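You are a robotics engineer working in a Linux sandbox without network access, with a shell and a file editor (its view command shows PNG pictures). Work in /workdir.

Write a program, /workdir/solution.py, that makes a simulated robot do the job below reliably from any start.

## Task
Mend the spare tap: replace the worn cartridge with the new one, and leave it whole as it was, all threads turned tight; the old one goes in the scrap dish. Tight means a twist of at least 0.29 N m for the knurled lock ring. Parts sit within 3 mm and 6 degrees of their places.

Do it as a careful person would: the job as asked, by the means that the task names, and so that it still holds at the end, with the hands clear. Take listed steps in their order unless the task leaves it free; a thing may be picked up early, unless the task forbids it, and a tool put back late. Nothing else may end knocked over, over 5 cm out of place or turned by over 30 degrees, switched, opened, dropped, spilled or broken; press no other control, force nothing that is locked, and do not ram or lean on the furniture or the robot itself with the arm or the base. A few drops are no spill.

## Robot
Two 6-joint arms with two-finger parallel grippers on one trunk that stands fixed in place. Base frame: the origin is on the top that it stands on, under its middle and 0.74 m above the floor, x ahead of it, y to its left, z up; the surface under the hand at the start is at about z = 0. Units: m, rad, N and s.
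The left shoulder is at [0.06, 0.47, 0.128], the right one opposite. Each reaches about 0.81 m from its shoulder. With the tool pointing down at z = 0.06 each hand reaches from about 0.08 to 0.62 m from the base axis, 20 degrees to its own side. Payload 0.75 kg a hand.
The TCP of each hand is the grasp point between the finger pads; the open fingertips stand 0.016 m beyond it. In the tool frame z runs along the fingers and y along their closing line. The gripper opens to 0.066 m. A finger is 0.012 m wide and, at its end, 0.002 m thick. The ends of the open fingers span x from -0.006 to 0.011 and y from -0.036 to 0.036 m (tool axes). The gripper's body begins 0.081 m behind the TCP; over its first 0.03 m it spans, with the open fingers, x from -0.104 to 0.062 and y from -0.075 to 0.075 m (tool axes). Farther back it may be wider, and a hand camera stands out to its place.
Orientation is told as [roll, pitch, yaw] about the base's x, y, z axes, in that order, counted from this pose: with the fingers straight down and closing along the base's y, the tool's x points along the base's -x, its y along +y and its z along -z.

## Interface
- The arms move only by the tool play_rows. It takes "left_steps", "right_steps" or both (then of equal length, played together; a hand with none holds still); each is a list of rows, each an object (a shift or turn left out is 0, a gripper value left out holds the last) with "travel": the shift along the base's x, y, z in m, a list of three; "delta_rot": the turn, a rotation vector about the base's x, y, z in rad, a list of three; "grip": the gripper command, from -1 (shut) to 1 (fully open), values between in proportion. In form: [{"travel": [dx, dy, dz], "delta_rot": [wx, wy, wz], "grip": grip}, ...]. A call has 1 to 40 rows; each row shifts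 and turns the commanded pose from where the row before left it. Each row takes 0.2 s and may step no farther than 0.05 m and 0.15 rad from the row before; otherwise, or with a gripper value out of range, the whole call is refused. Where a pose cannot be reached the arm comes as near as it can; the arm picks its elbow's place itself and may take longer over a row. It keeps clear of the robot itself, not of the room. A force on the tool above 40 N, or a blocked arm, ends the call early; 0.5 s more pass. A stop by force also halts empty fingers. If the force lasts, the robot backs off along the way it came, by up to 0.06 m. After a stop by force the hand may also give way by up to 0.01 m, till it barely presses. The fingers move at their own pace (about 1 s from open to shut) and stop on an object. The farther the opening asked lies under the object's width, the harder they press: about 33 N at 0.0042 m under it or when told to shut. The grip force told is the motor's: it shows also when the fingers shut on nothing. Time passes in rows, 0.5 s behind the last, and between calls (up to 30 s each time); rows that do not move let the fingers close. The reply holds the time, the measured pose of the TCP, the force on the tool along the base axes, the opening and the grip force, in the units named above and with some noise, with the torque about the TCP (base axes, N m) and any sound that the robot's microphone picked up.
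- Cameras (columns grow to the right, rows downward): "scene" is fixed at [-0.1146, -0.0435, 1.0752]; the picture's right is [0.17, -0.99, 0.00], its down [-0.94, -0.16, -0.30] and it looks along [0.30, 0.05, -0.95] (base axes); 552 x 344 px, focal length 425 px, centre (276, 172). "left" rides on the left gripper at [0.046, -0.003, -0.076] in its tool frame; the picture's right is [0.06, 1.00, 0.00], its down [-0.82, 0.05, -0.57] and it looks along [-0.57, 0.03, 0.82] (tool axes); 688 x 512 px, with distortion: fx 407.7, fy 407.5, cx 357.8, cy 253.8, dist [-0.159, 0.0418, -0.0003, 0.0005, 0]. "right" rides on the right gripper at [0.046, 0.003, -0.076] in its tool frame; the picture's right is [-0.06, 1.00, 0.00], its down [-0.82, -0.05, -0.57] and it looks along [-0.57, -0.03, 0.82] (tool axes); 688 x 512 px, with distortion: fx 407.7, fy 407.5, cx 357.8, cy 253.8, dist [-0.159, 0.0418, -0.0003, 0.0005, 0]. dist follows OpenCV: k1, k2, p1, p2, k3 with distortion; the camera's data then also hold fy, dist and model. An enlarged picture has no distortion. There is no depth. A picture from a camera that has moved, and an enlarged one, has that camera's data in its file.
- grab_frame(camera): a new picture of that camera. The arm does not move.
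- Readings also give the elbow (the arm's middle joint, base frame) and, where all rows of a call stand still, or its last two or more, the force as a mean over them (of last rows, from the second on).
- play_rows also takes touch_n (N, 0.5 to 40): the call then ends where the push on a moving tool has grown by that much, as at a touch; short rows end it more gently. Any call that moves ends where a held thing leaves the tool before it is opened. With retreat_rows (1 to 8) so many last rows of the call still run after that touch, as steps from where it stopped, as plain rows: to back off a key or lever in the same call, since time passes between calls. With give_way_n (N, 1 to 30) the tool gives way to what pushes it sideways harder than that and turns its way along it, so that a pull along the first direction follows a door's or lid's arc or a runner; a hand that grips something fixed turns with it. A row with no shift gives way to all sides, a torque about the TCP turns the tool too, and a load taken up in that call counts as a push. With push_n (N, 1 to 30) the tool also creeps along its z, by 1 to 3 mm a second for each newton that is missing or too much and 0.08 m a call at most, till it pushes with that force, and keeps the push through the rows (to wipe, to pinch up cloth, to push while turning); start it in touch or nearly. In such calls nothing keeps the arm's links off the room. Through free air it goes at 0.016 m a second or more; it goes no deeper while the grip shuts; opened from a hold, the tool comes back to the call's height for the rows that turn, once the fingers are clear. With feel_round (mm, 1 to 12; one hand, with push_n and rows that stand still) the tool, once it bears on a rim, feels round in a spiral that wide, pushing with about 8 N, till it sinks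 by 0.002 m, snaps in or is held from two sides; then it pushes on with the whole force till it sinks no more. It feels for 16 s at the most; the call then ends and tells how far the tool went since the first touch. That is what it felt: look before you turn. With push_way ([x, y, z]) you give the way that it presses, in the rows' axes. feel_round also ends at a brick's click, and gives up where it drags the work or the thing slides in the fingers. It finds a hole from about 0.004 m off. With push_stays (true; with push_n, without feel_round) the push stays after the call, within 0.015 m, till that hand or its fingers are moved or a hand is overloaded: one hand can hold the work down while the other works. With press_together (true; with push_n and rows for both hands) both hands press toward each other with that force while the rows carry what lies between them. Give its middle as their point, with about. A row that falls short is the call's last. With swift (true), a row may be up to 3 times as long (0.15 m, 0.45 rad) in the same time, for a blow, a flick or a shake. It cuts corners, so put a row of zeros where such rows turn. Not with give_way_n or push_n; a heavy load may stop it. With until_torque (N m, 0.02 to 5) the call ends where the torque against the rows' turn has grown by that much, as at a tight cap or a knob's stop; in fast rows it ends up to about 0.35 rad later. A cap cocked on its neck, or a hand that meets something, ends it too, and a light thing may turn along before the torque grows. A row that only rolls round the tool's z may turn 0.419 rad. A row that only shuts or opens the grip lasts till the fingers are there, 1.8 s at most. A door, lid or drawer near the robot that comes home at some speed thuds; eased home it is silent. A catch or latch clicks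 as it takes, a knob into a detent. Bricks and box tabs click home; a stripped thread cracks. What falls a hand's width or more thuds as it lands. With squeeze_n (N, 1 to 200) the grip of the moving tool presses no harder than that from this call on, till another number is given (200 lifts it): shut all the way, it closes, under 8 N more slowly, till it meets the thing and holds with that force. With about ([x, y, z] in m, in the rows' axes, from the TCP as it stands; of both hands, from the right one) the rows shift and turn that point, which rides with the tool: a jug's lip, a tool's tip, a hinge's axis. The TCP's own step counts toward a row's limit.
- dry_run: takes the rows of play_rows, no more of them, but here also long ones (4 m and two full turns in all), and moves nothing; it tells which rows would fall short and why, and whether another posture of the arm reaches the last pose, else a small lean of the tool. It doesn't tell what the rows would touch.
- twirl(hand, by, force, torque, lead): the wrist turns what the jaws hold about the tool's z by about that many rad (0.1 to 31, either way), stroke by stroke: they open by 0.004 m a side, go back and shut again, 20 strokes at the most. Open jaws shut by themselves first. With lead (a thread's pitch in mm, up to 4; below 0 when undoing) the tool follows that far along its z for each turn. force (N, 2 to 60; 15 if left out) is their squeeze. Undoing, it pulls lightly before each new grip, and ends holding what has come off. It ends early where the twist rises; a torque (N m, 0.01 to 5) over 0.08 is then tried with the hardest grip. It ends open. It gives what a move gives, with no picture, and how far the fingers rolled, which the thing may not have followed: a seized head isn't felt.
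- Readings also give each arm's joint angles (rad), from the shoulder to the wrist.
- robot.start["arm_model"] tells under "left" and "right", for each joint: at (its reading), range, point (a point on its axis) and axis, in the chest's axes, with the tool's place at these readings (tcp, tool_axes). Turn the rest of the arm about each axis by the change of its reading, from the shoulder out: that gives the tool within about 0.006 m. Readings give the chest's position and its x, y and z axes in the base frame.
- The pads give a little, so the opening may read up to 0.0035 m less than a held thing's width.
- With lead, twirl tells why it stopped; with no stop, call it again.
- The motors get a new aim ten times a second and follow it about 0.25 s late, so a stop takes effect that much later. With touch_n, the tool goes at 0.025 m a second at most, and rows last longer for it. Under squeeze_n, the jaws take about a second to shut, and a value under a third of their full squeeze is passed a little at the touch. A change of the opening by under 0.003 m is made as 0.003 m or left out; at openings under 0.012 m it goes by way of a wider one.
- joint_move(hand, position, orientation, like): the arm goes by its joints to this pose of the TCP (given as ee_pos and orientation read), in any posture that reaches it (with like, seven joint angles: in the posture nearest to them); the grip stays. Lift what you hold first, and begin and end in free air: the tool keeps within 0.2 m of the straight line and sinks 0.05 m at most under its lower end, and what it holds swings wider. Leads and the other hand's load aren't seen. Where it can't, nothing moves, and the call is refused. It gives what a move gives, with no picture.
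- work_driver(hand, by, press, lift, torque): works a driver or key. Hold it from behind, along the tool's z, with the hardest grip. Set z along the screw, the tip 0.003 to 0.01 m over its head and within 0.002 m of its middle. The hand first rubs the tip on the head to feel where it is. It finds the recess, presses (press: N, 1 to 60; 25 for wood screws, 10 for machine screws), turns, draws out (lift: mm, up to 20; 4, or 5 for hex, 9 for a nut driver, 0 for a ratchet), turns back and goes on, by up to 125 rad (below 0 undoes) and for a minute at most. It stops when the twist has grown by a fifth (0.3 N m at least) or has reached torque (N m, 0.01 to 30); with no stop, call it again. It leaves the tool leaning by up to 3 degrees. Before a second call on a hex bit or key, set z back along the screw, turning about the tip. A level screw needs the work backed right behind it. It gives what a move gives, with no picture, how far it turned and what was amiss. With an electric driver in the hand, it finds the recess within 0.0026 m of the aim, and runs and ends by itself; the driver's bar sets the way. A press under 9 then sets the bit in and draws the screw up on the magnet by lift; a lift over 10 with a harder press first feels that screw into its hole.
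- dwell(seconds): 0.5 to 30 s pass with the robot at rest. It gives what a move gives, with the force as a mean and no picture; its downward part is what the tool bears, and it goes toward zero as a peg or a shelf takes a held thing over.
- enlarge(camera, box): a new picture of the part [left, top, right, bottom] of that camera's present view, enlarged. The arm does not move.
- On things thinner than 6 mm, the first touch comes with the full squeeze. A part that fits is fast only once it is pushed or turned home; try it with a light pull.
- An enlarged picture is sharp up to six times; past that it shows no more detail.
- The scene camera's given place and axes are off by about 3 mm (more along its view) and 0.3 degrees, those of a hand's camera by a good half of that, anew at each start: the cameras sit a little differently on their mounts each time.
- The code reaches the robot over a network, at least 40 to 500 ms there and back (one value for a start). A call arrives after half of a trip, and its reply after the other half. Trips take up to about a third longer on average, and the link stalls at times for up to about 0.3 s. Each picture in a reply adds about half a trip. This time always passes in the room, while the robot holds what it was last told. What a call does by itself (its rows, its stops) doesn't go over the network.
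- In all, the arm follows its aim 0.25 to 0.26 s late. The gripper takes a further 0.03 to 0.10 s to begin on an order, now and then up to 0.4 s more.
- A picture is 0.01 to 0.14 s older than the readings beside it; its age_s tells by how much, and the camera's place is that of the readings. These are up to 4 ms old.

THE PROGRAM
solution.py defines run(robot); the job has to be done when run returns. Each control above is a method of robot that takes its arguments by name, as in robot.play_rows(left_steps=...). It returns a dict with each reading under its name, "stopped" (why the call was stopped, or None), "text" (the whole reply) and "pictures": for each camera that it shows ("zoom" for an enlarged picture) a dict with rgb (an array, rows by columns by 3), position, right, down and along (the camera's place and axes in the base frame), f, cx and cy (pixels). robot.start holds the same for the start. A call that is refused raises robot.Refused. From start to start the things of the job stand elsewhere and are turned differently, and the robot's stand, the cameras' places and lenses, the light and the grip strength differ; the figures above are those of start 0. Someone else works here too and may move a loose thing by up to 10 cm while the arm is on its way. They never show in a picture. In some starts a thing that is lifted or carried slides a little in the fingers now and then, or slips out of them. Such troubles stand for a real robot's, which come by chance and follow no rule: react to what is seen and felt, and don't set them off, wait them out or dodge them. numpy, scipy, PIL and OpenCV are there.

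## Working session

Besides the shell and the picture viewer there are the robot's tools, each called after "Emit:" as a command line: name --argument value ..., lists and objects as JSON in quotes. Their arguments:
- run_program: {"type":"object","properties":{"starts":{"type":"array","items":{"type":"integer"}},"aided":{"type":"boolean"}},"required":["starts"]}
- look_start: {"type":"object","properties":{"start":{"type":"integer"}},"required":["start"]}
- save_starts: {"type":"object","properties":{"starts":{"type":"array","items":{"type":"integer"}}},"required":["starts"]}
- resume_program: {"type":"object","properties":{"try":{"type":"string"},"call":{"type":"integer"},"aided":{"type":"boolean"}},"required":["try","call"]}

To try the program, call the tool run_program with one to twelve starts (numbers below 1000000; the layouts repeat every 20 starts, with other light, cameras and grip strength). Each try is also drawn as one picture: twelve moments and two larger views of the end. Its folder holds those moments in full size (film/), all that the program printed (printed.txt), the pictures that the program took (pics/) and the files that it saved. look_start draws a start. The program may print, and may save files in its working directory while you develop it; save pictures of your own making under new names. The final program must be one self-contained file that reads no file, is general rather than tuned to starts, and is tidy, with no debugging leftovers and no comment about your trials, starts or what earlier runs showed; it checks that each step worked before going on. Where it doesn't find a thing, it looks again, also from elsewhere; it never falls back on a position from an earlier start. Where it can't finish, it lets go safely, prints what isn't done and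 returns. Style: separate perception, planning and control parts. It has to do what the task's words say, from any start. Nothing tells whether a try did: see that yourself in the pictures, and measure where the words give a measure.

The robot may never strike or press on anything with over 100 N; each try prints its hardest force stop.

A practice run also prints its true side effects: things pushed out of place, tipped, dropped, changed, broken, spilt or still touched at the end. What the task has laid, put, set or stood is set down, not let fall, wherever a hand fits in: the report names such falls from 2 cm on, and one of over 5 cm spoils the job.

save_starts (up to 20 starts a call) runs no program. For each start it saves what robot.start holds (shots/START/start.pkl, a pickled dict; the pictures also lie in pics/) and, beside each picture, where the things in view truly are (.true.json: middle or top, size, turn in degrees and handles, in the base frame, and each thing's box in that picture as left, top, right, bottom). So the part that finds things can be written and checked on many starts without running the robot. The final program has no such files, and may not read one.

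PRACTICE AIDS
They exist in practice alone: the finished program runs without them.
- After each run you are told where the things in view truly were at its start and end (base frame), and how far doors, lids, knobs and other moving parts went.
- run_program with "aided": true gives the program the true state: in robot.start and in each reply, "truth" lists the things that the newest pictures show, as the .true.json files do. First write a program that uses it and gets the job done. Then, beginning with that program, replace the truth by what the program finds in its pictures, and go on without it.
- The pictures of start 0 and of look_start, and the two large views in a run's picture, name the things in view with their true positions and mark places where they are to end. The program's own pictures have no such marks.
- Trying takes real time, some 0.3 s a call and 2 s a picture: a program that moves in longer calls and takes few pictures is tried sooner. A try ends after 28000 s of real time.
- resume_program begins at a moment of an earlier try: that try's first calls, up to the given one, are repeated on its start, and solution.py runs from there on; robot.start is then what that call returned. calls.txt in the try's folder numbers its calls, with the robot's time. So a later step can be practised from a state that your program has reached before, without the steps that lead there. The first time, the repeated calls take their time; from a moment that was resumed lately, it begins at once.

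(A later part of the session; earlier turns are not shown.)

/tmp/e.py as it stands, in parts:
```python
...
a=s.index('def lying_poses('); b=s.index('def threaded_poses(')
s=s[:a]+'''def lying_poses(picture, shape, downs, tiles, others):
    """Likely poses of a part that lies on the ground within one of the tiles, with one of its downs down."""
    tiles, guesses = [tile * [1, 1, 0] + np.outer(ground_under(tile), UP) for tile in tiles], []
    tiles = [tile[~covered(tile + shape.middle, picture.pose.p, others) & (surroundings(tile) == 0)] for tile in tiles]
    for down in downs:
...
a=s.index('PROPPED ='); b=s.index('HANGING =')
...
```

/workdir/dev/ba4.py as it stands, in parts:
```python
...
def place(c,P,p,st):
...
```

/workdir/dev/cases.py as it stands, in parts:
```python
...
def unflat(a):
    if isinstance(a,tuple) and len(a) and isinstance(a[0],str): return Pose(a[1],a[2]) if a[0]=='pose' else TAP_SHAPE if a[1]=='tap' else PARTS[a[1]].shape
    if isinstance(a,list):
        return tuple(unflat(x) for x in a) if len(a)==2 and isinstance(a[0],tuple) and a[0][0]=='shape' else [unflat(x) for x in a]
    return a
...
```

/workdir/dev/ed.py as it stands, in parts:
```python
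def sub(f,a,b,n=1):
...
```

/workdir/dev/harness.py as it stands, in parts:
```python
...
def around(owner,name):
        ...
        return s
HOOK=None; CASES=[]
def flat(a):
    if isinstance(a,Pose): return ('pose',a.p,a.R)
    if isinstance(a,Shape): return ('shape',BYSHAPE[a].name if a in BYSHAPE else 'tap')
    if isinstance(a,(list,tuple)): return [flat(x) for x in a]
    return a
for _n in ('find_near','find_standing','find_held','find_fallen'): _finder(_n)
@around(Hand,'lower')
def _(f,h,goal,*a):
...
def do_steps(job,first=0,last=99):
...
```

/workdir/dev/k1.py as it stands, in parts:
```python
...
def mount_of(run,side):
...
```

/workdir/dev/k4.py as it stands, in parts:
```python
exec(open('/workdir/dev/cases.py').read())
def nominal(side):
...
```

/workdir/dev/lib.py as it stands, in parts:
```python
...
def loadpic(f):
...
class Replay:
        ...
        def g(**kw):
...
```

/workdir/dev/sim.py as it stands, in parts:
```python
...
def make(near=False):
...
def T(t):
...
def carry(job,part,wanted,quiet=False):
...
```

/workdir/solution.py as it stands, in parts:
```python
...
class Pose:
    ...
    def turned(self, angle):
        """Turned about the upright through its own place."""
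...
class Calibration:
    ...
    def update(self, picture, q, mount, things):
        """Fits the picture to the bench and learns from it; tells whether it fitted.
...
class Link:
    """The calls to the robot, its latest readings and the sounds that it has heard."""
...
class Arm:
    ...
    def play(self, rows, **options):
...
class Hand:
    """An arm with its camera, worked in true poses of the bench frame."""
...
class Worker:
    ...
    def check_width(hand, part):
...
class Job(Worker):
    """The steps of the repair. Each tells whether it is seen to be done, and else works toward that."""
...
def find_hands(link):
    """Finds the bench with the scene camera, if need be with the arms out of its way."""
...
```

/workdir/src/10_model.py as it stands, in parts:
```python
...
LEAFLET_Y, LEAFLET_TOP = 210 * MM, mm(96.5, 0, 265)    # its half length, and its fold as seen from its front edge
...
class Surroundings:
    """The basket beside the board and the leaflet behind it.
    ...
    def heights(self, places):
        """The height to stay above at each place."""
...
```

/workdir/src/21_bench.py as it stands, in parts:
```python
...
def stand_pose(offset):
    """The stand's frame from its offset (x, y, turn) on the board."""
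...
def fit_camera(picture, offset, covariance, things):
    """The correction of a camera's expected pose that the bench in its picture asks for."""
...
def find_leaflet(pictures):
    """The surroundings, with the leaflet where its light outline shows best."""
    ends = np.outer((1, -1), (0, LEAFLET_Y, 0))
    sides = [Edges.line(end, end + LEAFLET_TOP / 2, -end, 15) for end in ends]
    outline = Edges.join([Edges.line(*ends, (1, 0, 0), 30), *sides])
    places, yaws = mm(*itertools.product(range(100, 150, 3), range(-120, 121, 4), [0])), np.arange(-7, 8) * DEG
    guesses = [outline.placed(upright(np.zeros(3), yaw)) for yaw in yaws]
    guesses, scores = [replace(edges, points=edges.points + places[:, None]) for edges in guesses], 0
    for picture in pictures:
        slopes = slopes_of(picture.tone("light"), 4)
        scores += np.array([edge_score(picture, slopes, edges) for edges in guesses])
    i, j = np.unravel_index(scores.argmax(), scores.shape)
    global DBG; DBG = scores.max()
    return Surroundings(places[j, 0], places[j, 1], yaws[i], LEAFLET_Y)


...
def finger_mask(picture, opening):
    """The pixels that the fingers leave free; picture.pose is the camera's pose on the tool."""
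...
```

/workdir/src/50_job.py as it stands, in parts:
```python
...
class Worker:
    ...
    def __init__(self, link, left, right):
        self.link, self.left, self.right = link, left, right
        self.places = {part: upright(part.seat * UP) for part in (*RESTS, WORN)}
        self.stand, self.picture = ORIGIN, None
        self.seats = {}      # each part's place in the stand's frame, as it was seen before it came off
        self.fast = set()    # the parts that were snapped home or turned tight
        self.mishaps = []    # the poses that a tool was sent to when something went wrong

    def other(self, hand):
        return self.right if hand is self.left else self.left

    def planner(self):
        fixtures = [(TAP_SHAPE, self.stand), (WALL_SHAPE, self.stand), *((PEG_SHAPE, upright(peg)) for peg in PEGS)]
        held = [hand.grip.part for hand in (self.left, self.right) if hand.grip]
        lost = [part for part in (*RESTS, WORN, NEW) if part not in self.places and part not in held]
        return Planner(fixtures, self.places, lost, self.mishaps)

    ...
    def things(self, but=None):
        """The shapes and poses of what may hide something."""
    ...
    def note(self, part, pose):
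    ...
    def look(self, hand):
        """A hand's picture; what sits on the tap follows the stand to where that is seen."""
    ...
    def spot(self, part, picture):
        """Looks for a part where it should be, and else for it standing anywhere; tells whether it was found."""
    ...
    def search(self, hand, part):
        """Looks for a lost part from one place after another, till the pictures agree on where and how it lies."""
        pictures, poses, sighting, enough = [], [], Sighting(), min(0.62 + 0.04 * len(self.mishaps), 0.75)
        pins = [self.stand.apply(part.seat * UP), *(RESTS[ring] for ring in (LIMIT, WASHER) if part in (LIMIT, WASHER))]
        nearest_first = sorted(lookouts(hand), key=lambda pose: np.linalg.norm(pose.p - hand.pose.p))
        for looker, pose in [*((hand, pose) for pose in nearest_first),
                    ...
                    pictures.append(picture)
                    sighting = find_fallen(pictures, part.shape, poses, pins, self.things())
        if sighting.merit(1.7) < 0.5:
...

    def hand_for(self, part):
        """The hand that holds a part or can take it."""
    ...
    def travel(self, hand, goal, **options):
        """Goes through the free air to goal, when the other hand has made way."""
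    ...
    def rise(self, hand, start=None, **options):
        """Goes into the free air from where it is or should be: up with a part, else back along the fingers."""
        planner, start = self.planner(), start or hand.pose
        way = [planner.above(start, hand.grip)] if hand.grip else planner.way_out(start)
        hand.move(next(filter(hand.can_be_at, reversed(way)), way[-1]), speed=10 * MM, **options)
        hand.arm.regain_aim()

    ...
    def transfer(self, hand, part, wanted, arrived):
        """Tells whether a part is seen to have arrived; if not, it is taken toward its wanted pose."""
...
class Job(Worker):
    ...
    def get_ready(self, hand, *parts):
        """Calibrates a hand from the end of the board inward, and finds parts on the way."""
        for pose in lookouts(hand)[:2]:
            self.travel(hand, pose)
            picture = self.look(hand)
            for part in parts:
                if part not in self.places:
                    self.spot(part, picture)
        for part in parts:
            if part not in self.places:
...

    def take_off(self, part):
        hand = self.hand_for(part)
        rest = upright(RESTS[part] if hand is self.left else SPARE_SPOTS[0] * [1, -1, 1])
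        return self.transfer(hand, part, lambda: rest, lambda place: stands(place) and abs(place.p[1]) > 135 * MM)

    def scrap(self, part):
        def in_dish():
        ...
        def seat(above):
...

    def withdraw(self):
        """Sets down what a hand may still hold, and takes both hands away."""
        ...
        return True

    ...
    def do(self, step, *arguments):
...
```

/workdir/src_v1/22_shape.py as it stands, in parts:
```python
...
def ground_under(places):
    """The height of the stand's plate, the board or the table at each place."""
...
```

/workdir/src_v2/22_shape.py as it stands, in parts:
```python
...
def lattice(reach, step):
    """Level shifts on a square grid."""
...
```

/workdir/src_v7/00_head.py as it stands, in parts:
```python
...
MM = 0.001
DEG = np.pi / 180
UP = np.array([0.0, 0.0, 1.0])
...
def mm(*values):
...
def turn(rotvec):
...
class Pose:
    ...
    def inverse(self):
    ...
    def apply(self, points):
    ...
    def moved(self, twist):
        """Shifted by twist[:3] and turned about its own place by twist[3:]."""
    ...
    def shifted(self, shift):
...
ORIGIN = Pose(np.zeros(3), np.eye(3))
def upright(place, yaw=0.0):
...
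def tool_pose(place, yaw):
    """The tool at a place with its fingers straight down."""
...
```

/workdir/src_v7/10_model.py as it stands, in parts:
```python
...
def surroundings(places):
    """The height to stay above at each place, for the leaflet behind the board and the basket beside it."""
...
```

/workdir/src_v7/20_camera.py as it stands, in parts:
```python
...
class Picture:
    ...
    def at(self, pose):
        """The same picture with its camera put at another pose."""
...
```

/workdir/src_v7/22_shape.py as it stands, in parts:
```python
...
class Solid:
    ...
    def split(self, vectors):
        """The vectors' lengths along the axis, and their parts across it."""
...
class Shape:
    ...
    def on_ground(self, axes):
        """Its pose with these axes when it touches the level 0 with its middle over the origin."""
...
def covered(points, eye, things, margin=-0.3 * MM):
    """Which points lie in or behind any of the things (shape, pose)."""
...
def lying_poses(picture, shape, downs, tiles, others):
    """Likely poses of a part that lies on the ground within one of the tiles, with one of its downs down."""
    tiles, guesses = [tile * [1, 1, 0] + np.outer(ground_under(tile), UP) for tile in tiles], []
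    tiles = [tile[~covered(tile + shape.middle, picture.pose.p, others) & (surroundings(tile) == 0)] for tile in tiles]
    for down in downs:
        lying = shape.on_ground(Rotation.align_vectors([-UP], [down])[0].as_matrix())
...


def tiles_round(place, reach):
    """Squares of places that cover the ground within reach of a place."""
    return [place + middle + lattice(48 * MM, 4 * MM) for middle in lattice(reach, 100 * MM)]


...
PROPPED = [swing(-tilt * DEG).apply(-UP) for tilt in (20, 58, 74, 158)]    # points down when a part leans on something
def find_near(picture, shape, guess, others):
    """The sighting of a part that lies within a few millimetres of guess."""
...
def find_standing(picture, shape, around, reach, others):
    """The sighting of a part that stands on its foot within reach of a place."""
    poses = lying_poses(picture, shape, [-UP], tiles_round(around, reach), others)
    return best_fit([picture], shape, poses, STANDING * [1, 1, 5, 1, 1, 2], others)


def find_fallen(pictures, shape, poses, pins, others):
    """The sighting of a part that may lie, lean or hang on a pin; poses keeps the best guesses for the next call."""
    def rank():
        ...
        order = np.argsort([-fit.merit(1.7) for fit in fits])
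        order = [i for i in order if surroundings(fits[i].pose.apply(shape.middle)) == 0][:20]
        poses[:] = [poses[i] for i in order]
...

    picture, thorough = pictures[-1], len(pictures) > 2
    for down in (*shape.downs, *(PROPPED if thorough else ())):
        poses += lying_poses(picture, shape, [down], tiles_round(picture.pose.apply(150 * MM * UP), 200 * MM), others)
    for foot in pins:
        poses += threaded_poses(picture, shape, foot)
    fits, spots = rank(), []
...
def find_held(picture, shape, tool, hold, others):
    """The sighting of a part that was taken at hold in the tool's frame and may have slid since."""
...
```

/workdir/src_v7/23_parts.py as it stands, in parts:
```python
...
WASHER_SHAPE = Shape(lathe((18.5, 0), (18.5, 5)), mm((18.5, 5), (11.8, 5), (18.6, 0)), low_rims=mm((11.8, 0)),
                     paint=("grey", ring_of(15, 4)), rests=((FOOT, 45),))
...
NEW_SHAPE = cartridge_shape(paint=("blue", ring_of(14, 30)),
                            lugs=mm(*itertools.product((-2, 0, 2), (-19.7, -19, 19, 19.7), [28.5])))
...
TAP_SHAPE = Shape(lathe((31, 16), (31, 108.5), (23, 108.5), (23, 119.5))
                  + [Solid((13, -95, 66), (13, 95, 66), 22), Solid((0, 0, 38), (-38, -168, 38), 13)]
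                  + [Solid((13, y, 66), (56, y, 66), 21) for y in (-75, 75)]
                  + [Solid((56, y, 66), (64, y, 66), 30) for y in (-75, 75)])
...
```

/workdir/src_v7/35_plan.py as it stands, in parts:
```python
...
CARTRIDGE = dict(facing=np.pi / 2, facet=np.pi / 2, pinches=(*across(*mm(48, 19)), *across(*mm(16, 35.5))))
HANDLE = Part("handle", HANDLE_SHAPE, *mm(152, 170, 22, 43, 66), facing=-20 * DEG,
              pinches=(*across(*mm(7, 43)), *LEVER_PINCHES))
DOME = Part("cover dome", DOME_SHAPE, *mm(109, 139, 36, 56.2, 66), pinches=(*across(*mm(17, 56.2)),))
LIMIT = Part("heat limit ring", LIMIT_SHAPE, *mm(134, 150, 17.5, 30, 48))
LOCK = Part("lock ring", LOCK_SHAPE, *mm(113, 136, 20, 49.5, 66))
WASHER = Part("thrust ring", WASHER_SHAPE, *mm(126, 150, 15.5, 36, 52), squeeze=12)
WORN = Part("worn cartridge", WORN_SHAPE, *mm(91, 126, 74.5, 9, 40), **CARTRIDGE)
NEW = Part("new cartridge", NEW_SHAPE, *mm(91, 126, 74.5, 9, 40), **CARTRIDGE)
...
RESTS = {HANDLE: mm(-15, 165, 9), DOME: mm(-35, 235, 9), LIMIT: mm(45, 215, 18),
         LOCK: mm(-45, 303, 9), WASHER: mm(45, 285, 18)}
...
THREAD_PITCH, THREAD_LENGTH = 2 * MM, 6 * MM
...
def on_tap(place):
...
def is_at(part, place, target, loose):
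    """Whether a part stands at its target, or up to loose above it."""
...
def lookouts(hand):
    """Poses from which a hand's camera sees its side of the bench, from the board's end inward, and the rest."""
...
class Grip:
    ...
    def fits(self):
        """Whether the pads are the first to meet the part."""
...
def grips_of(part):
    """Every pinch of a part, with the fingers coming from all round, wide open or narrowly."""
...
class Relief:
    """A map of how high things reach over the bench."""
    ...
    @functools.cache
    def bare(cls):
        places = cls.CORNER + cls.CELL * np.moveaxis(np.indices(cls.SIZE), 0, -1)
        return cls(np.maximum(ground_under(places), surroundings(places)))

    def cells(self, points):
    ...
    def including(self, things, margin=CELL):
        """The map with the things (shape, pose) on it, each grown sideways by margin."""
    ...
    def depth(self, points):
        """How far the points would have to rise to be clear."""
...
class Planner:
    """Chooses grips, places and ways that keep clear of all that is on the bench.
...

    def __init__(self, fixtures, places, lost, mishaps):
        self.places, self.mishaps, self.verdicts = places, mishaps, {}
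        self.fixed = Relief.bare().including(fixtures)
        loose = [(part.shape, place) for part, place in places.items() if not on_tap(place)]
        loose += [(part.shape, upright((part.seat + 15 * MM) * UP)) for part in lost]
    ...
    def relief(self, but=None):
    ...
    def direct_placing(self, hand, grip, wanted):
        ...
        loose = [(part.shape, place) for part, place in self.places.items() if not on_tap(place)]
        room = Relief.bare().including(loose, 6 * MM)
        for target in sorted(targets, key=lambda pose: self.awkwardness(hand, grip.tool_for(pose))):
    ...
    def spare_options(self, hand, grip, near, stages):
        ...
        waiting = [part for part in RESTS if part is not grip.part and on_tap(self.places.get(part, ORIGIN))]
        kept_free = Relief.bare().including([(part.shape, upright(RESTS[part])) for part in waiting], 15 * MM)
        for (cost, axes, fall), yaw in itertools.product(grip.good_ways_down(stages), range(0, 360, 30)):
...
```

```bash
cd /workdir && python3 - <<'E'
exec(open('dev/ed.py').read())
sub('21_bench.py','''    """The surroundings, with the leaflet where its light outline shows best."""''','''    """The surroundings with the leaflet, and a margin, where its light outline shows from both ends of the board."""''')
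sub('21_bench.py','''    global DBG; DBG = scores.max()
    return Surroundings(places[j, 0], places[j, 1], yaws[i], LEAFLET_Y)
''','''    if scores[i, j] < 0.4 * len(outline) * max(len(pictures), 4):
        return Surroundings()
    return Surroundings(places[j, 0] - 5 * MM, places[j, 1], yaws[i], LEAFLET_Y + 6 * MM)
''')
sub('22_shape.py','''    tiles = [tile[~covered(tile + shape.middle, picture.pose.p, others) & (surroundings(tile) == 0)] for tile in tiles]
''','''    tiles = [tile[~covered(tile + shape.middle, picture.pose.p, others)] for tile in tiles]
''')
sub('22_shape.py','''def tiles_round(place, reach):
    """Squares of places that cover the ground within reach of a place."""
    return [place + middle + lattice(48 * MM, 4 * MM) for middle in lattice(reach, 100 * MM)]
''','''def tiles_round(place, reach, surroundings):
    """Squares of places that cover the free ground within reach of a place."""
    tiles = [place + middle + lattice(48 * MM, 4 * MM) for middle in lattice(reach, 100 * MM)]
    return [tile[surroundings.heights(tile) == 0] for tile in tiles]
''')
sub('22_shape.py','tiles_round(around, reach), others)','tiles_round(around, reach, Surroundings()), others)')
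sub('22_shape.py','def find_fallen(pictures, shape, poses, pins, others):','def find_fallen(pictures, shape, poses, pins, others, surroundings):')
sub('22_shape.py','if surroundings(fits[i].pose.apply(shape.middle)) == 0][:20]','if surroundings.heights(fits[i].pose.apply(shape.middle)) == 0][:20]')
sub('22_shape.py','''    picture, thorough = pictures[-1], len(pictures) > 2
    for down in (*shape.downs, *(PROPPED if thorough else ())):
        poses += lying_poses(picture, shape, [down], tiles_round(picture.pose.apply(150 * MM * UP), 200 * MM), others)
''','''    picture, thorough = pictures[-1], len(pictures) > 2
    tiles = tiles_round(picture.pose.apply(150 * MM * UP), 200 * MM, surroundings)
    for down in (*shape.downs, *(PROPPED if thorough else ())):
        poses += lying_poses(picture, shape, [down], tiles, others)
''')
sub('35_plan.py','''    def bare(cls):
        places = cls.CORNER + cls.CELL * np.moveaxis(np.indices(cls.SIZE), 0, -1)
        return cls(np.maximum(ground_under(places), surroundings(places)))
''','''    def bare(cls, surroundings):
        places = cls.CORNER + cls.CELL * np.moveaxis(np.indices(cls.SIZE), 0, -1)
        return cls(np.maximum(ground_under(places), surroundings.heights(places)))
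''')
sub('35_plan.py','''    def __init__(self, fixtures, places, lost, mishaps):
        self.places, self.mishaps, self.verdicts = places, mishaps, {}
        self.fixed = Relief.bare().including(fixtures)
''','''    def __init__(self, surroundings, fixtures, places, lost, mishaps):
        self.places, self.mishaps, self.verdicts = places, mishaps, {}
        self.bare = Relief.bare(surroundings)
        self.fixed = self.bare.including(fixtures)
''')
sub('35_plan.py','room = Relief.bare().including(loose, 6 * MM)','room = self.bare.including(loose, 6 * MM)')
sub('35_plan.py','kept_free = Relief.bare().including(','kept_free = self.bare.including(')
sub('50_job.py','''        self.stand, self.picture = ORIGIN, None
''','''        self.stand, self.surroundings, self.picture = ORIGIN, Surroundings(), None
''')
sub('50_job.py','''        self.mishaps = []    # the poses that a tool was sent to when something went wrong
''','''        self.mishaps = []    # the poses that a tool was sent to when something went wrong
        self.overview = []   # pictures of the bench from both its ends
        self.tugged = False  # whether something was drawn off the tap since the cartridge was seen in its slots
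''')
sub('50_job.py','Planner(fixtures, self.places, lost, self.mishaps)','Planner(self.surroundings, fixtures, self.places, lost, self.mishaps)')
sub('50_job.py','poses, pins, self.things())','poses, pins, self.things(), self.surroundings)')
sub('50_job.py','''        """Calibrates a hand from the end of the board inward, and finds parts on the way."""
        for pose in lookouts(hand)[:2]:
            self.travel(hand, pose)
            picture = self.look(hand)
            for part in parts:
                if part not in self.places:
                    self.spot(part, picture)
''','''        """Calibrates a hand from the end of the board inward, and finds parts and the leaflet on the way."""
        for pose in lookouts(hand)[:2]:
            self.travel(hand, pose)
            picture = self.look(hand)
            if hand.fitted:
                self.overview.append(picture)
                self.surroundings = find_leaflet(self.overview)
            for part in parts:
                if part not in self.places:
                    self.spot(part, picture)
''')
sub('50_job.py','''        planner, start = self.planner(), start or hand.pose
''','''        planner, start = self.planner(), start or hand.pose
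        self.tugged |= bool(hand.grip and on_tap(start))
''')
sub('50_job.py','''        hand = self.hand_for(part)
        loose = THREAD_LENGTH if part is LOCK and part not in self.fast else 0.0
        if not self.transfer(hand, part, lambda: seat(loose), lambda place: is_at(part, place, seat(0), loose)):
            return False
        if part in self.fast''','''        if self.tugged and part in (WASHER, LOCK):
            self.check_cartridge(part)
        hand = self.hand_for(part)
        loose = THREAD_LENGTH if part is LOCK and part not in self.fast else 0.0
        if not self.transfer(hand, part, lambda: seat(loose), lambda place: is_at(part, place, seat(0), loose)):
            return False
        if part is NEW:
            self.tugged = False
        if part in self.fast''')
sub('50_job.py','''    def withdraw(self):''','''    def check_cartridge(self, ring):
        """A ring that is drawn off again may lift the cartridge out of its slots, so that is laid bare and seen to."""
        beneath = [WASHER] if ring is LOCK else []
        for part in (ring, *beneath):
            self.do(self.take_off, part)
        for part in (NEW, *beneath):
            self.do(self.fit, part)

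    def withdraw(self):''')
E
grep -n "surroundings\|Relief.bare" src/*.py dev/*.py | grep -v "^src/50\|^src/22" | cut -c1-160; grep -n "is_at\|def is_at" src/*.py
```

```text
src/21_bench.py:171:    """The surroundings with the leaflet, and a margin, where its light outline shows from both ends of the board."""
src/35_plan.py:195:    def bare(cls, surroundings):
src/35_plan.py:197:        return cls(np.maximum(ground_under(places), surroundings.heights(places)))
src/35_plan.py:227:    def __init__(self, surroundings, fixtures, places, lost, mishaps):
src/35_plan.py:229:        self.bare = Relief.bare(surroundings)
dev/d411.py:21:room = Relief.bare().including(loose, 6 * MM)
src/35_plan.py:71:def is_at(part, place, target, loose):
src/50_job.py:403:        if not self.transfer(hand, part, lambda: seat(loose), lambda place: is_at(part, place, seat(0), loose)):
```

```bash
cd /workdir && cat > dev/k5.py <<'E'
exec(open('/workdir/dev/lib.py').read())
exec(open('/workdir/dev/k1.py').read().split("run='053")[0].split('import sys')[1])
run='053_start717'; m=mount_of(run,'left')
grip=[g for g in grips_of(WASHER) if g.oddness==0 and abs(g.hold.R[2,2]+1)<1e-6][0]
for n in ('186','201'):
    pic=loadpic(f'/workdir/runs/{run}/pics/{n}_left.png').at(m); pic.mask=finger_mask(pic,36*MM)
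    best=None
    for z in (0.195,0.205,0.215):
        cam=tool_pose((0,0,z),-np.pi/2)@m
        fit=fit_camera(pic.at(cam),np.zeros(3),np.diag([.008]*3+[.04]*3+[.001,.001,.003])**2,[(TAP_SHAPE,ORIGIN)])
        if best is None or fit.inliers>best[0].inliers: best=fit,cam.moved(fit.change[:6])
    fit,cam=best; tool=cam@m.inverse(); pic=pic.at(cam); st=stand_pose(fit.change[6:])
    w=find_held(pic,WASHER_SHAPE,tool,grip.hold,[])
    print(n,fit.inliers,fit.share,'tool',tool.p*1000,'washer',st.inverse().apply(w.pose.p)*1000,np.degrees(w.pose.tilt))
    for yaw in (0,-15):
        s=find_near(pic,NEW_SHAPE,st@upright((0,0,NEW.seat),yaw*DEG),[(TAP_SHAPE,st),(WASHER_SHAPE,w.pose)])
        print('   ',s.share,s.views,st.inverse().apply(s.pose.p)*1000,np.degrees(s.pose.yaw))
E
python3 dev/k5.py
```

```text
186 79 0.8876404494382022 tool [  0.15  -0.49 198.51] washer [  0.44   0.23 180.59] 4.541982840656128
    0.6944444444444444 0.3891891891891892 [ 0.01  1.15 91.11] -0.06852347625377385
    0.6944444444444444 0.3891891891891892 [-0.02  1.15 91.11] -0.12826019365925415
201 77 0.8461538461538461 tool [ -1.61  -3.24 200.78] washer [ -1.37  -1.11 189.49] 37.20252466823354
    0.47761194029850745 0.7403314917127072 [-1.09 -4.6  91.24] -13.062477187863768
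    0.47761194029850745 0.7403314917127072 [-1.09 -4.6  91.24] -13.06247721336244
```

```bash
cd /workdir && sed -n 120,200p dev/harness.py; cat dev/full.py dev/stress2.py dev/mk.sh; cat dev/sim.py; cat dev/s3.py | head -40
```

```text
    print(f'== DONE (call {SPY.n}, t {SPY.t:.0f})')
    for k in TN.values():
        t=SPY.truth.get(k)
        if t: print('   end',k,(np.array(t['centre'])-TRUE0)*1000,t['yaw'],t['tilt'],np.array(t['foot_top_z'])*1000)
SAVE=True
def begin(robot):
    global SPY,TRUE0
    SPY=Spy(robot); TRUE0=np.zeros(3)
    if 'cover dome' in SPY.truth: TRUE0=np.array(SPY.truth['cover dome']['centre'])*[1,1,0]
    elif 'tap handle' in SPY.truth: TRUE0=np.array(SPY.truth['tap handle']['centre'])*[1,1,0]+[0.033,0,0]
    return SPY
def run(robot):
    import sys,traceback; sys.stdout=open('notes.txt','w',buffering=1)
    begin(robot); pickle.dump({k:v for k,v in robot.start.items() if k!='pictures'},open('start.pkl','wb'))
    try: main(SPY)
    except Exception: print(traceback.format_exc())
    finally: pickle.dump(SPY.log,open('log.pkl','wb')); pickle.dump(CASES,open('cases.pkl','wb'))
def main(robot):
    link=Link(robot); job=Job(link,*find_hands(link)); do_steps(job)
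DROPS=set(); RNG=None; STEP=[0]
@around(Worker,'travel')
def _(f,w,h,goal,**o):
    if not(h.grip and STEP[0] in DROPS and level_distance(h.pose.p,goal.p)>0.1): return f(w,h,goal,**o)
    DROPS.discard(STEP[0]); k=int(RNG.integers(4,15)); old=h.arm.play; part=h.grip.part
    def play(rows,**o):
        rows=[dict(r) for r in rows[:k+2]]; rows[min(k,len(rows)-2)]['grip']=min(1,(part.width+0.016)/0.033-1); old(rows,**o)
        h.arm.stopped=h.arm.adrift=True; h.arm.aim=h.arm.chain.forward(h.arm.q+h.arm.lead(h.arm.q,0))[0]
        print('DROP',part,'row',k,'call',SPY.n,'at',np.round(h.pose.p*1000))
    h.arm.play=play
    try: f(w,h,goal,**o)
    finally: del h.arm.play
@around(Job,'do')
def _(f,j,*a):
    f(j,*a); STEP[0]+=1
def main(robot):
    global RNG
    RNG=np.random.default_rng(int(abs(robot.start['pictures']['scene']['rgb'].astype(int)).sum()))
    DROPS.update(RNG.choice([2,3,5,7,8,10,12,13],2,replace=False).tolist()); print('DROP steps',sorted(DROPS))
    link=Link(robot); job=Job(link,*find_hands(link)); do_steps(job)
#!/bin/bash
cd /workdir; cat src/[0-8]*.py dev/harness.py dev/$1 > solution.py
exec(open('/workdir/dev/lib.py').read())
class Fake:
    class Refused(Exception): pass
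    def __init__(s,n): s.start=pickle.load(open(f'/workdir/shots/{n}/start.pkl','rb'))
Arm.q=property(lambda a:a._q)
def make(near=False):
    link=Link(Fake(0)); bench=upright((0.173,-0.02,0) if near else (0.223,0.03,0)); hands=[]
    for side in ('left','right'):
        a=Arm(link,side); a._q=np.array(a.reading('joint angles'))[JOINTS]; h=Hand(a,bench); hands.append(h)
        a._q=h.path([lookouts(h)[0]],0.05)[-1]
    job=Job(link,*hands); job.places[NEW]=upright(mm(45,-185,9),30*DEG); job.places[DISH]=upright(mm(-55,-275,9)); return job
def go(job,h,*goals):
    p=h.path(goals,0.035); assert p is not None,'unreachable'
    Q=np.array(p); h.arm._q=p[-1]
    return f"rows {len(p)} dq {np.degrees(abs(np.diff(Q,axis=0)).max()) if len(p)>1 else 0:.0f} q5 {np.degrees(Q[:,4].min()):.0f} elbow {max(-levers(q)[0]*abs(np.sin(q[0])) for q in p)*1000:.0f}"
def T(t):
    d=-t.R[2]; return f"{np.round(t.p*1000).astype(int)} yaw {np.degrees(t.yaw):.0f} pitch {np.degrees(np.arctan2(d[0],d[2])):.0f} roll {np.degrees(np.arcsin(d[1])):.0f}"
def carry(job,part,wanted,quiet=False):
    t0=time.time(); h=job.hand_for(part); pl=job.planner(); place=job.places[part]; g=pl.best_grip(h,part,place)
    if g is None: print('  NO GRIP',part,f'{time.time()-t0:.1f}s'); return None
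    tool=g.tool_for(place); hov=pl.way_out(tool)[-1]; r=pl.route(h,hov); s=go(job,h,*r); go(job,h,tool)
    if not quiet: print(f'  {h.arm.side[0]} pick {part} w{g.width*1000:.0f} cost {g.cost:.0f} at',T(tool),'hover',round(hov.p[2]*1000),len(r),s,f'{time.time()-t0:.1f}s')
    h.grip=g=replace(g,doubt=0.0) if hasattr(g,"doubt") else g; del job.places[part]; pl=job.planner(); go(job,h,pl.above(tool,g)); t0=time.time()
    target=pl.placing(h,wanted); rel=g.tool_for(target); hov=pl.above(rel,g); r=pl.route(h,hov); s=go(job,h,*r); go(job,h,rel)
    job.note(part,target if stands(target) else settled(part.shape,target)); h.grip=None; way=job.planner().way_out(rel); go(job,h,next(filter(h.can_be_at,reversed(way)),way[-1]))
    if not quiet: print(f'    put',T(rel),'hover',round(hov.p[2]*1000),len(r),s,f'tilt {np.degrees(target.tilt):.0f}->{np.degrees(job.places[part].tilt):.0f} fall {target.apply(part.shape.corners)[:,2].min()*1000-9:.0f}',f'{time.time()-t0:.1f}s')
    return np.linalg.norm(target.p-wanted.p)<1e-6
exec(open('/workdir/dev/sim.py').read())
name=sys.argv[1]; N=int(sys.argv[2]); quiet=len(sys.argv)<4
part={'handle':HANDLE,'dome':DOME,'lock':LOCK,'limit':LIMIT,'washer':WASHER,'worn':WORN,'new':NEW}[name]
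rng=np.random.default_rng(1)
for k in range(N):
    near=k%4==3
    job=make(near); order=list(RESTS)+[WORN,NEW]
    for p in order[:order.index(part)]:
        job.places[p]=upright(RESTS[p]) if p in RESTS else upright(mm(-55,-275,13))
    del job.places[part]
    sgn=-1 if part in(WORN,NEW) else 1
    rel=job.planner().relief()
    while True:
        down=part.shape.downs[rng.integers(len(part.shape.downs))]
        ax=turn(rng.uniform(0,7)*UP)@Rotation.align_vectors([-UP],[down])[0].as_matrix()
        xy=mm(rng.uniform(-110,70),sgn*rng.uniform(40,320),0); xy[2]=ground_under(xy)
        pose=part.shape.on_ground(ax).shifted(xy)
        if rel.depth(pose.apply(part.shape.points))<0.5*MM: break
    if not quiet and str(k) not in sys.argv[3:]: continue
    job.note(part,pose); t0=time.time(); res='LOOP'
    for i in range(5):
        try:
            h=job.hand_for(part)
            wanted=upright(mm(-55,-275,13)) if part is WORN else upright(part.seat*UP)
            r=carry(job,part,wanted,quiet)
        except (Failure,AssertionError) as e: import traceback; res='FAIL '+str(e)+str([f.lineno for f in traceback.extract_tb(e.__traceback__)])+str(np.degrees(h.arm.q))+T(h.pose); break
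        if r is None: res='NOGRIP'; break
        if r: res='ok'; break
    print(name,k,'near' if near else '',np.round(xy*1000),np.round(down,1),f'yaw {np.degrees(pose.yaw):.0f}',res,i+1,f'{time.time()-t0:.0f}s',flush=True)
```

```bash
cd /workdir && python3 - <<'E'
s=open('dev/harness.py').read()
s=s.replace("    if isinstance(a,(list,tuple)): return [flat(x) for x in a]\n","    if isinstance(a,Surroundings): return ('sur',a.x,a.y,a.yaw,a.reach)\n    if isinstance(a,(list,tuple)): return [flat(x) for x in a]\n")
s=s.replace("HOOK=None; CASES=[]\n","""HOOK=None; CASES=[]
@around(None,'find_leaflet')
def _(f,pics):
    r=f(pics); print(f'    leaflet {len(pics)} {r.x*1000:.0f} {r.y*1000:.0f} {np.degrees(r.yaw):.0f} {r.reach*1000:.0f}'); return r
@around(Job,'check_cartridge')
def _(f,j,ring):
    print('CHECK CARTRIDGE',ring,SPY.n); f(j,ring); print('CHECKED',SPY.n)
""")
open('dev/harness.py','w').write(s)
s=open('dev/cases.py').read()
s=s.replace("    if isinstance(a,tuple) and len(a) and isinstance(a[0],str):","    if isinstance(a,tuple) and len(a) and isinstance(a[0],str) and a[0]=='sur': return Surroundings(*a[1:])\n    if isinstance(a,tuple) and len(a) and isinstance(a[0],str):")
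open('dev/cases.py','w').write(s)
E
cat > dev/s4.py <<'E'
exec(open('/workdir/dev/sim.py').read())
name=sys.argv[1]; N=int(sys.argv[2]); quiet=len(sys.argv)<4
part={'handle':HANDLE,'dome':DOME,'lock':LOCK,'limit':LIMIT,'washer':WASHER,'worn':WORN,'new':NEW}[name]
rng=np.random.default_rng(1)
for k in range(N):
    near=k%4==3
    job=make(near); order=list(RESTS)+[WORN,NEW]
    job.surroundings=Surroundings(rng.uniform(104,138)*MM-3*MM,rng.uniform(-90,90)*MM,rng.uniform(-4,4)*DEG,216*MM)
    for p in order[:order.index(part)]:
        job.places[p]=upright(RESTS[p]) if p in RESTS else upright(mm(-55,-275,13))
    del job.places[part]
    sgn=-1 if part in(WORN,NEW) else 1
    rel=job.planner().relief()
    while True:
        down=part.shape.downs[rng.integers(len(part.shape.downs))] if sgn>0 else part.shape.downs[1]
        ax=turn(rng.uniform(0,7)*UP)@Rotation.align_vectors([-UP],[down])[0].as_matrix()
        xy=mm(rng.uniform(95,135),sgn*rng.uniform(130,260),0); xy[2]=ground_under(xy)
        pose=part.shape.on_ground(ax).shifted(xy)
        if rel.depth(pose.apply(part.shape.points))<0.5*MM: break
    if not quiet and str(k) not in sys.argv[3:]: continue
    job.note(part,pose); t0=time.time(); res='LOOP'
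    for i in range(5):
        try:
            h=job.hand_for(part)
            wanted=upright(mm(-55,-275,13)) if part is WORN else upright(part.seat*UP)
            r=carry(job,part,wanted,quiet)
        except (Failure,AssertionError) as e: import traceback; res='FAIL '+str(e)+str([f.lineno for f in traceback.extract_tb(e.__traceback__)])+str(np.degrees(h.arm.q))+T(h.pose); break
        if r is None: res='NOGRIP'; break
        if r: res='ok'; break
    s=job.surroundings
    print(name,k,'near' if near else '',np.round(xy*1000),f'leaflet x {s.x*1000:.0f} end {(s.y+sgn*s.reach)*1000:.0f}',f'axis {np.degrees(np.arctan2(pose.R[1,2],pose.R[0,2])):.0f}',res,i+1,f'{time.time()-t0:.0f}s',flush=True)
E
export OMP_NUM_THREADS=1; timeout 500 python3 dev/s4.py new 16 > /tmp/a.txt 2>&1 & timeout 500 python3 dev/s4.py limit 10 > /tmp/b.txt 2>&1; wait; cat /tmp/a.txt /tmp/b.txt
```

```text
new 0  [ 125. -200.    0.] leaflet x 118 end -135 axis 11 ok 2 2s
new 1  [ 105. -228.    0.] leaflet x 112 end -164 axis 82 ok 3 3s
new 2  [ 101. -256.    0.] leaflet x 111 end -219 axis 111 ok 3 3s
new 3 near [ 103. -207.    0.] leaflet x 119 end -285 axis -86 ok 3 3s
new 4  [ 134. -237.    0.] leaflet x 119 end -187 axis 51 ok 3 4s
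new 5  [ 125. -213.    0.] leaflet x 129 end -138 axis 158 ok 2 1s
new 6  [ 130. -260.    0.] leaflet x 120 end -184 axis 37 ok 3 4s
new 7 near [ 109. -235.    0.] leaflet x 133 end -186 axis -108 ok 3 2s
new 8  [ 104. -251.    0.] leaflet x 106 end -223 axis 101 ok 3 3s
new 9  [ 114. -255.    0.] leaflet x 122 end -226 axis -164 ok 3 3s
  NO GRIP new cartridge 0.3s
new 10  [ 100. -134.    0.] leaflet x 127 end -223 axis 103 NOGRIP 1 0s
limit 0  [112. 238.   0.] leaflet x 118 end 297 axis 125 ok 2 2s
limit 1  [103. 164.   0.] leaflet x 115 end 225 axis 162 ok 2 1s
limit 2  [124. 200.   0.] leaflet x 127 end 176 axis 0 ok 1 0s
limit 3 near [100. 211.   0.] leaflet x 110 end 155 axis -153 ok 2 1s
  NO GRIP heat limit ring 0.1s
limit 4  [103. 238.   0.] leaflet x 127 end 236 axis -52 NOGRIP 1 0s
  NO GRIP heat limit ring 0.1s
limit 5  [103. 259.   0.] leaflet x 103 end 275 axis -142 NOGRIP 1 0s
limit 6  [112. 216.   0.] leaflet x 109 end 172 axis 0 ok 1 0s
limit 7 near [118. 256.   0.] leaflet x 117 end 232 axis 0 ok 1 0s
limit 8  [104. 239.   0.] leaflet x 127 end 268 axis 157 ok 2 1s
  NO GRIP heat limit ring 0.1s
limit 9  [103. 258.   0.] leaflet x 114 end 301 axis 17 NOGRIP 1 0s
```

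```bash
cd /workdir && cat > dev/t9.py <<'E'
MODE={}
@around(Worker,'put')
def _(f,w,h,wanted):
    part=h.grip.part
    if part is NEW and MODE.pop('edge',0):
        w.travel(h,tool_pose(mm(92,-200,125),-np.pi/2)); h.arm.play([{'grip':0.3}]); h.arm.play([{}]*8); print('DROP at edge',SPY.n)
        w.check_width(h,part)
    if part is NEW and MODE.get('askew'):
        old=Hand.lower; Hand.lower=lambda h,goal,wr: old(h,goal,())
        try: return f(w,h,lambda: wanted().turned(MODE['askew']*DEG))
        finally: Hand.lower=old
    if part is MODE.get('misfit'):
        del MODE['misfit']; old=Hand.lower; Hand.lower=lambda h,goal,wr: old(h,goal,wr)+0.02
        try: return f(w,h,wanted)
        finally: Hand.lower=old
    return f(w,h,wanted)
@around(Job,'fit')
def _(f,j,part):
    r=f(j,part)
    if part is NEW and MODE.get('askew') and NEW in j.places and on_tap(j.places[NEW]):
        print('ASKEW left',SPY.n); del MODE['askew']; j.places[NEW]=upright(j.places[NEW].p); j.tugged=False; return True
    return r
def main(robot):
    link=Link(robot); job=Job(link,*find_hands(link))
    L=np.array(SPY.truth['tap leaflet']['centre'][:2]) if 'tap leaflet' in SPY.truth else np.zeros(2)
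    for key,mode in {(0.442,0.011):dict(askew=16,misfit=WASHER),(0.439,-0.011):dict(askew=-25,misfit=LOCK),(0.442,0.073):dict(edge=1),(0.444,-0.041):dict(edge=1)}.items():
        if np.linalg.norm(L-key)<0.004: MODE.update(mode)
    print('MODE',MODE)
    do_steps(job)
E
sh dev/mk.sh t9.py; python3 -c "
import ast;ast.parse(open('/workdir/solution.py').read())"
```

```text
(no output)
```

Emit:
run_program --starts '[710,654,717,702,713,705]' --aided true

```text
start 710: the program ran to its end; ended at 663 s after 283 calls; force stops 0; side effects: none; picture: runs/054_start710/film.png
truly, at the start (base frame, m): new cartridge middle [0.268, -0.155, 0.047], turned -60.0 degrees; cover dome middle [0.223, 0.03, 0.129], turned -90.0 degrees; tap handle middle [0.19, 0.03, 0.168], turned -90.0 degrees; scrap dish inside top [0.168, -0.245, 0.013], turned -90.0 degrees; scrap dish middle [0.168, -0.245, 0.022], turned -90.0 degrees; tap stand middle [0.231, 0.003, 0.065], turned -90.0 degrees; tap leaflet middle [0.458, 0.07, 0.133], turned -90.0 degrees; tap parts board middle [0.208, 0.03, 0.01], turned -90.0 degrees; yellow t-shirt middle [0.369, -0.507, 0.037], its own corners (two of the hem, then the upper outer ends) [[0.373, -0.586, 0.006], [0.365, -0.514, 0.006], [0.467, -0.458, 0.006], [0.292, -0.562, 0.006]], the middle of its top edge [0.392, -0.423, 0.01], 21% lying open; trap leaflet middle [0.667, 0.462, 0.133], turned -90.0 degrees; washing basket middle [0.378, -0.51, 0.04], turned 0.0 degrees
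truly, at the end (base frame, m): cover dome middle [0.222, 0.03, 0.129], turned -90.0 degrees; tap handle middle [0.189, 0.032, 0.168], turned -93.0 degrees; worn cartridge middle [0.169, -0.244, 0.051], turned -90.0 degrees; scrap dish inside top [0.168, -0.245, 0.013], turned -90.0 degrees; scrap dish middle [0.168, -0.245, 0.022], turned -90.0 degrees; yellow t-shirt middle [0.369, -0.507, 0.037], its own corners (two of the hem, then the upper outer ends) [[0.373, -0.586, 0.006], [0.365, -0.514, 0.006], [0.467, -0.458, 0.006], [0.292, -0.562, 0.006]], the middle of its top edge [0.392, -0.423, 0.01], 21% lying open; washing basket middle [0.378, -0.51, 0.04], turned 0.0 degrees; tap stand middle [0.23, 0.003, 0.065], turned -90.0 degrees; tap leaflet middle [0.458, 0.07, 0.133], turned -90.0 degrees; tap parts board middle [0.208, 0.03, 0.01], turned -90.0 degrees

start 654: the program ran to its end; ended at 757 s after 323 calls; force stops 0; side effects: none; picture: runs/054_start654/film.png
truly, at the start (base frame, m): new cartridge middle [0.218, -0.205, 0.047], turned -60.0 degrees; cover dome middle [0.173, -0.02, 0.129], turned -90.0 degrees; tap handle middle [0.14, -0.02, 0.168], turned -90.0 degrees; scrap dish inside top [0.118, -0.295, 0.013], turned -90.0 degrees; yellow t-shirt middle [0.319, -0.557, 0.037], its own corners (two of the hem, then the upper outer ends) [[0.323, -0.636, 0.006], [0.315, -0.564, 0.006], [0.417, -0.508, 0.006], [0.242, -0.612, 0.006]], the middle of its top edge [0.342, -0.473, 0.01], 21% lying open; washing basket middle [0.328, -0.56, 0.04], turned 0.0 degrees; scrap dish middle [0.118, -0.295, 0.022], turned -90.0 degrees; trap leaflet middle [0.617, 0.412, 0.133], turned -90.0 degrees
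truly, at the end (base frame, m): cover dome middle [0.173, -0.019, 0.129], turned -90.0 degrees; tap handle middle [0.14, -0.019, 0.168], turned -90.0 degrees; worn cartridge middle [0.118, -0.294, 0.051], turned -90.0 degrees; scrap dish inside top [0.118, -0.295, 0.013], turned -90.0 degrees; scrap dish middle [0.118, -0.295, 0.022], turned -90.0 degrees; yellow t-shirt middle [0.319, -0.557, 0.037], its own corners (two of the hem, then the upper outer ends) [[0.323, -0.636, 0.006], [0.315, -0.564, 0.006], [0.417, -0.508, 0.006], [0.242, -0.612, 0.006]], the middle of its top edge [0.342, -0.473, 0.01], 21% lying open; washing basket middle [0.328, -0.56, 0.04], turned 0.0 degrees; tap leaflet middle [0.39, 0.066, 0.133], turned -88.0 degrees; tap stand middle [0.181, -0.047, 0.065], turned -90.0 degrees; tap parts board middle [0.158, -0.02, 0.01], turned -90.0 degrees; trap leaflet middle [0.617, 0.412, 0.133], turned -90.0 degrees

start 717: the program ran to its end; ended at 866 s after 388 calls; force stops 0; side effects: none; picture: runs/054_start717/film.png
truly, at the start (base frame, m): new cartridge middle [0.268, -0.155, 0.047], turned -60.0 degrees; cover dome middle [0.223, 0.03, 0.129], turned -90.0 degrees; tap handle middle [0.19, 0.03, 0.168], turned -90.0 degrees; scrap dish inside top [0.168, -0.245, 0.013], turned -90.0 degrees; scrap dish middle [0.168, -0.245, 0.022], turned -90.0 degrees; tap stand middle [0.231, 0.003, 0.065], turned -90.0 degrees; tap leaflet middle [0.442, 0.011, 0.133], turned -86.0 degrees; tap parts board middle [0.208, 0.03, 0.01], turned -90.0 degrees; yellow t-shirt middle [0.369, -0.507, 0.037], its own corners (two of the hem, then the upper outer ends) [[0.373, -0.586, 0.006], [0.365, -0.514, 0.006],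 [0.467, -0.458, 0.006], [0.292, -0.562, 0.006]], the middle of its top edge [0.392, -0.423, 0.01], 21% lying open; washing basket middle [0.378, -0.51, 0.04], turned 0.0 degrees; trap leaflet middle [0.667, 0.462, 0.133], turned -90.0 degrees
truly, at the end (base frame, m): cover dome middle [0.223, 0.029, 0.129], turned -89.0 degrees; tap handle middle [0.19, 0.029, 0.168], turned -90.0 degrees; worn cartridge middle [0.169, -0.24, 0.051], turned -90.0 degrees; scrap dish inside top [0.168, -0.245, 0.013], turned -90.0 degrees; scrap dish middle [0.168, -0.245, 0.022], turned -90.0 degrees; yellow t-shirt middle [0.369, -0.507, 0.037], its own corners (two of the hem, then the upper outer ends) [[0.373, -0.586, 0.006], [0.365, -0.514, 0.006], [0.467, -0.458, 0.006], [0.292, -0.562, 0.006]], the middle of its top edge [0.392, -0.423, 0.01], 21% lying open; washing basket middle [0.378, -0.51, 0.04], turned 0.0 degrees; tap stand middle [0.231, 0.002, 0.065], turned -90.0 degrees; tap parts board middle [0.208, 0.03, 0.01], turned -90.0 degrees; tap leaflet middle [0.442, 0.011, 0.133], turned -86.0 degrees; trap leaflet middle [0.667, 0.462, 0.133], turned -90.0 degrees

start 702: the program ran to its end; ended at 772 s after 311 calls; force stops 4, the hardest at 40 N; side effects: none; picture: runs/054_start702/film.png
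truly, at the start (base frame, m): new cartridge middle [0.268, -0.155, 0.047], turned -60.0 degrees; cover dome middle [0.223, 0.03, 0.129], turned -90.0 degrees; tap handle middle [0.19, 0.03, 0.168], turned -90.0 degrees; scrap dish inside top [0.168, -0.245, 0.013], turned -90.0 degrees; tap stand middle [0.231, 0.003, 0.065], turned -90.0 degrees; tap leaflet middle [0.439, -0.011, 0.133], turned -93.0 degrees; tap parts board middle [0.208, 0.03, 0.01], turned -90.0 degrees; scrap dish middle [0.168, -0.245, 0.022], turned -90.0 degrees; yellow t-shirt middle [0.369, -0.507, 0.037], its own corners (two of the hem, then the upper outer ends) [[0.373, -0.586, 0.006], [0.365, -0.514, 0.006], [0.467, -0.458, 0.006], [0.292, -0.562, 0.006]], the middle of its top edge [0.392, -0.423, 0.01], 21% lying open; filter leaflet middle [0.667, 0.03, 0.133], turned -90.0 degrees; washing basket middle [0.378, -0.51, 0.04], turned 0.0 degrees
truly, at the end (base frame, m): new cartridge middle [0.206, 0.044, 0.133], turned -136.0 degrees; heat limit ring middle [0.268, 0.244, 0.023], turned -90.0 degrees; knurled lock ring middle [0.205, 0.044, 0.127], turned 73.0 degrees; cover dome middle [0.187, 0.265, 0.029], turned -90.0 degrees; tap handle middle [0.175, 0.197, 0.025], turned -90.0 degrees; worn cartridge middle [0.167, -0.245, 0.051], turned -90.0 degrees; scrap dish inside top [0.168, -0.245, 0.013], turned -90.0 degrees; yellow t-shirt middle [0.369, -0.507, 0.037], its own corners (two of the hem, then the upper outer ends) [[0.373, -0.586, 0.006], [0.365, -0.514, 0.006], [0.467, -0.458, 0.006], [0.292, -0.562, 0.006]], the middle of its top edge [0.392, -0.423, 0.01], 21% lying open; washing basket middle [0.378, -0.51, 0.04], turned 0.0 degrees; scrap dish middle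 [0.168, -0.245, 0.022], turned -90.0 degrees; trap leaflet middle [0.667, 0.462, 0.133], turned -90.0 degrees; tap leaflet middle [0.439, -0.011, 0.133], turned -93.0 degrees; tap stand middle [0.211, 0.017, 0.065], turned -94.0 degrees; tap parts board middle [0.208, 0.03, 0.01], turned -90.0 degrees

start 713: the program ran to its end; ended at 977 s after 369 calls; force stops 0; side effects: none; picture: runs/054_start713/film.png
truly, at the start (base frame, m): new cartridge middle [0.268, -0.155, 0.047], turned -60.0 degrees; cover dome middle [0.223, 0.03, 0.129], turned -90.0 degrees; tap handle middle [0.19, 0.03, 0.168], turned -90.0 degrees; scrap dish inside top [0.168, -0.245, 0.013], turned -90.0 degrees; scrap dish middle [0.168, -0.245, 0.022], turned -90.0 degrees; tap stand middle [0.231, 0.003, 0.065], turned -90.0 degrees; tap leaflet middle [0.442, 0.073, 0.133], turned -86.0 degrees; tap parts board middle [0.208, 0.03, 0.01], turned -90.0 degrees; yellow t-shirt middle [0.369, -0.507, 0.037], its own corners (two of the hem, then the upper outer ends) [[0.373, -0.586, 0.006], [0.365, -0.514, 0.006], [0.467, -0.458, 0.006], [0.292, -0.562, 0.006]], the middle of its top edge [0.392, -0.423, 0.01], 21% lying open; trap leaflet middle [0.667, 0.462, 0.133], turned -90.0 degrees; washing basket middle [0.378, -0.51, 0.04], turned 0.0 degrees
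truly, at the end (base frame, m): cover dome middle [0.223, 0.029, 0.129], turned -90.0 degrees; tap handle middle [0.19, 0.029, 0.168], turned -90.0 degrees; worn cartridge middle [0.168, -0.245, 0.051], turned -90.0 degrees; scrap dish inside top [0.168, -0.245, 0.013], turned -90.0 degrees; scrap dish middle [0.168, -0.245, 0.022], turned -90.0 degrees; yellow t-shirt middle [0.369, -0.507, 0.037], its own corners (two of the hem, then the upper outer ends) [[0.373, -0.586, 0.006], [0.365, -0.514, 0.006], [0.467, -0.458, 0.006], [0.292, -0.562, 0.006]], the middle of its top edge [0.392, -0.423, 0.01], 21% lying open; washing basket middle [0.378, -0.51, 0.04], turned 0.0 degrees; tap stand middle [0.231, 0.002, 0.065], turned -90.0 degrees; tap leaflet middle [0.442, 0.073, 0.133], turned -86.0 degrees; tap parts board middle [0.208, 0.03, 0.01], turned -90.0 degrees; trap leaflet middle [0.667, 0.462, 0.133], turned -90.0 degrees

start 705: the program ran to its end; ended at 652 s after 200 calls; force stops 0; side effects: none; picture: runs/054_start705/film.png
truly, at the start (base frame, m): new cartridge middle [0.268, -0.155, 0.047], turned -60.0 degrees; cover dome middle [0.223, 0.03, 0.129], turned -90.0 degrees; tap handle middle [0.19, 0.03, 0.168], turned -90.0 degrees; scrap dish inside top [0.168, -0.245, 0.013], turned -90.0 degrees; tap stand middle [0.231, 0.003, 0.065], turned -90.0 degrees; tap leaflet middle [0.444, -0.041, 0.133], turned -86.0 degrees; tap parts board middle [0.208, 0.03, 0.01], turned -90.0 degrees; scrap dish middle [0.168, -0.245, 0.022], turned -90.0 degrees; yellow t-shirt middle [0.369, -0.507, 0.037], its own corners (two of the hem, then the upper outer ends) [[0.373, -0.586, 0.006], [0.365, -0.514, 0.006], [0.467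, -0.458, 0.006], [0.292, -0.562, 0.006]], the middle of its top edge [0.392, -0.423, 0.01], 21% lying open; washing basket middle [0.378, -0.51, 0.04], turned 0.0 degrees; filter leaflet middle [0.667, 0.03, 0.133], turned -90.0 degrees
truly, at the end (base frame, m): new cartridge middle [0.356, -0.177, 0.036], turned 90.0 degrees; thrust ring middle [0.269, 0.315, 0.021], turned -90.0 degrees; heat limit ring middle [0.269, 0.244, 0.023], turned -90.0 degrees; knurled lock ring middle [0.178, 0.333, 0.02], turned 146.0 degrees; cover dome middle [0.188, 0.266, 0.029], turned -90.0 degrees; tap handle middle [0.231, 0.189, 0.025], turned -91.0 degrees; worn cartridge middle [0.168, -0.246, 0.051], turned -90.0 degrees; scrap dish inside top [0.168, -0.245, 0.013], turned -90.0 degrees; yellow t-shirt middle [0.369, -0.507, 0.037], its own corners (two of the hem, then the upper outer ends) [[0.373, -0.586, 0.006], [0.365, -0.514, 0.006], [0.467, -0.458, 0.006], [0.292, -0.562, 0.006]], the middle of its top edge [0.392, -0.423, 0.01], 21% lying open; washing basket middle [0.378, -0.51, 0.04], turned 0.0 degrees; scrap dish middle [0.168, -0.245, 0.022], turned -90.0 degrees; trap leaflet middle [0.667, 0.462, 0.133], turned -90.0 degrees; tap leaflet middle [0.444, -0.041, 0.133], turned -86.0 degrees; tap stand middle [0.231, 0.002, 0.065], turned -90.0 degrees; tap parts board middle [0.208, 0.03, 0.01], turned -90.0 degrees
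```

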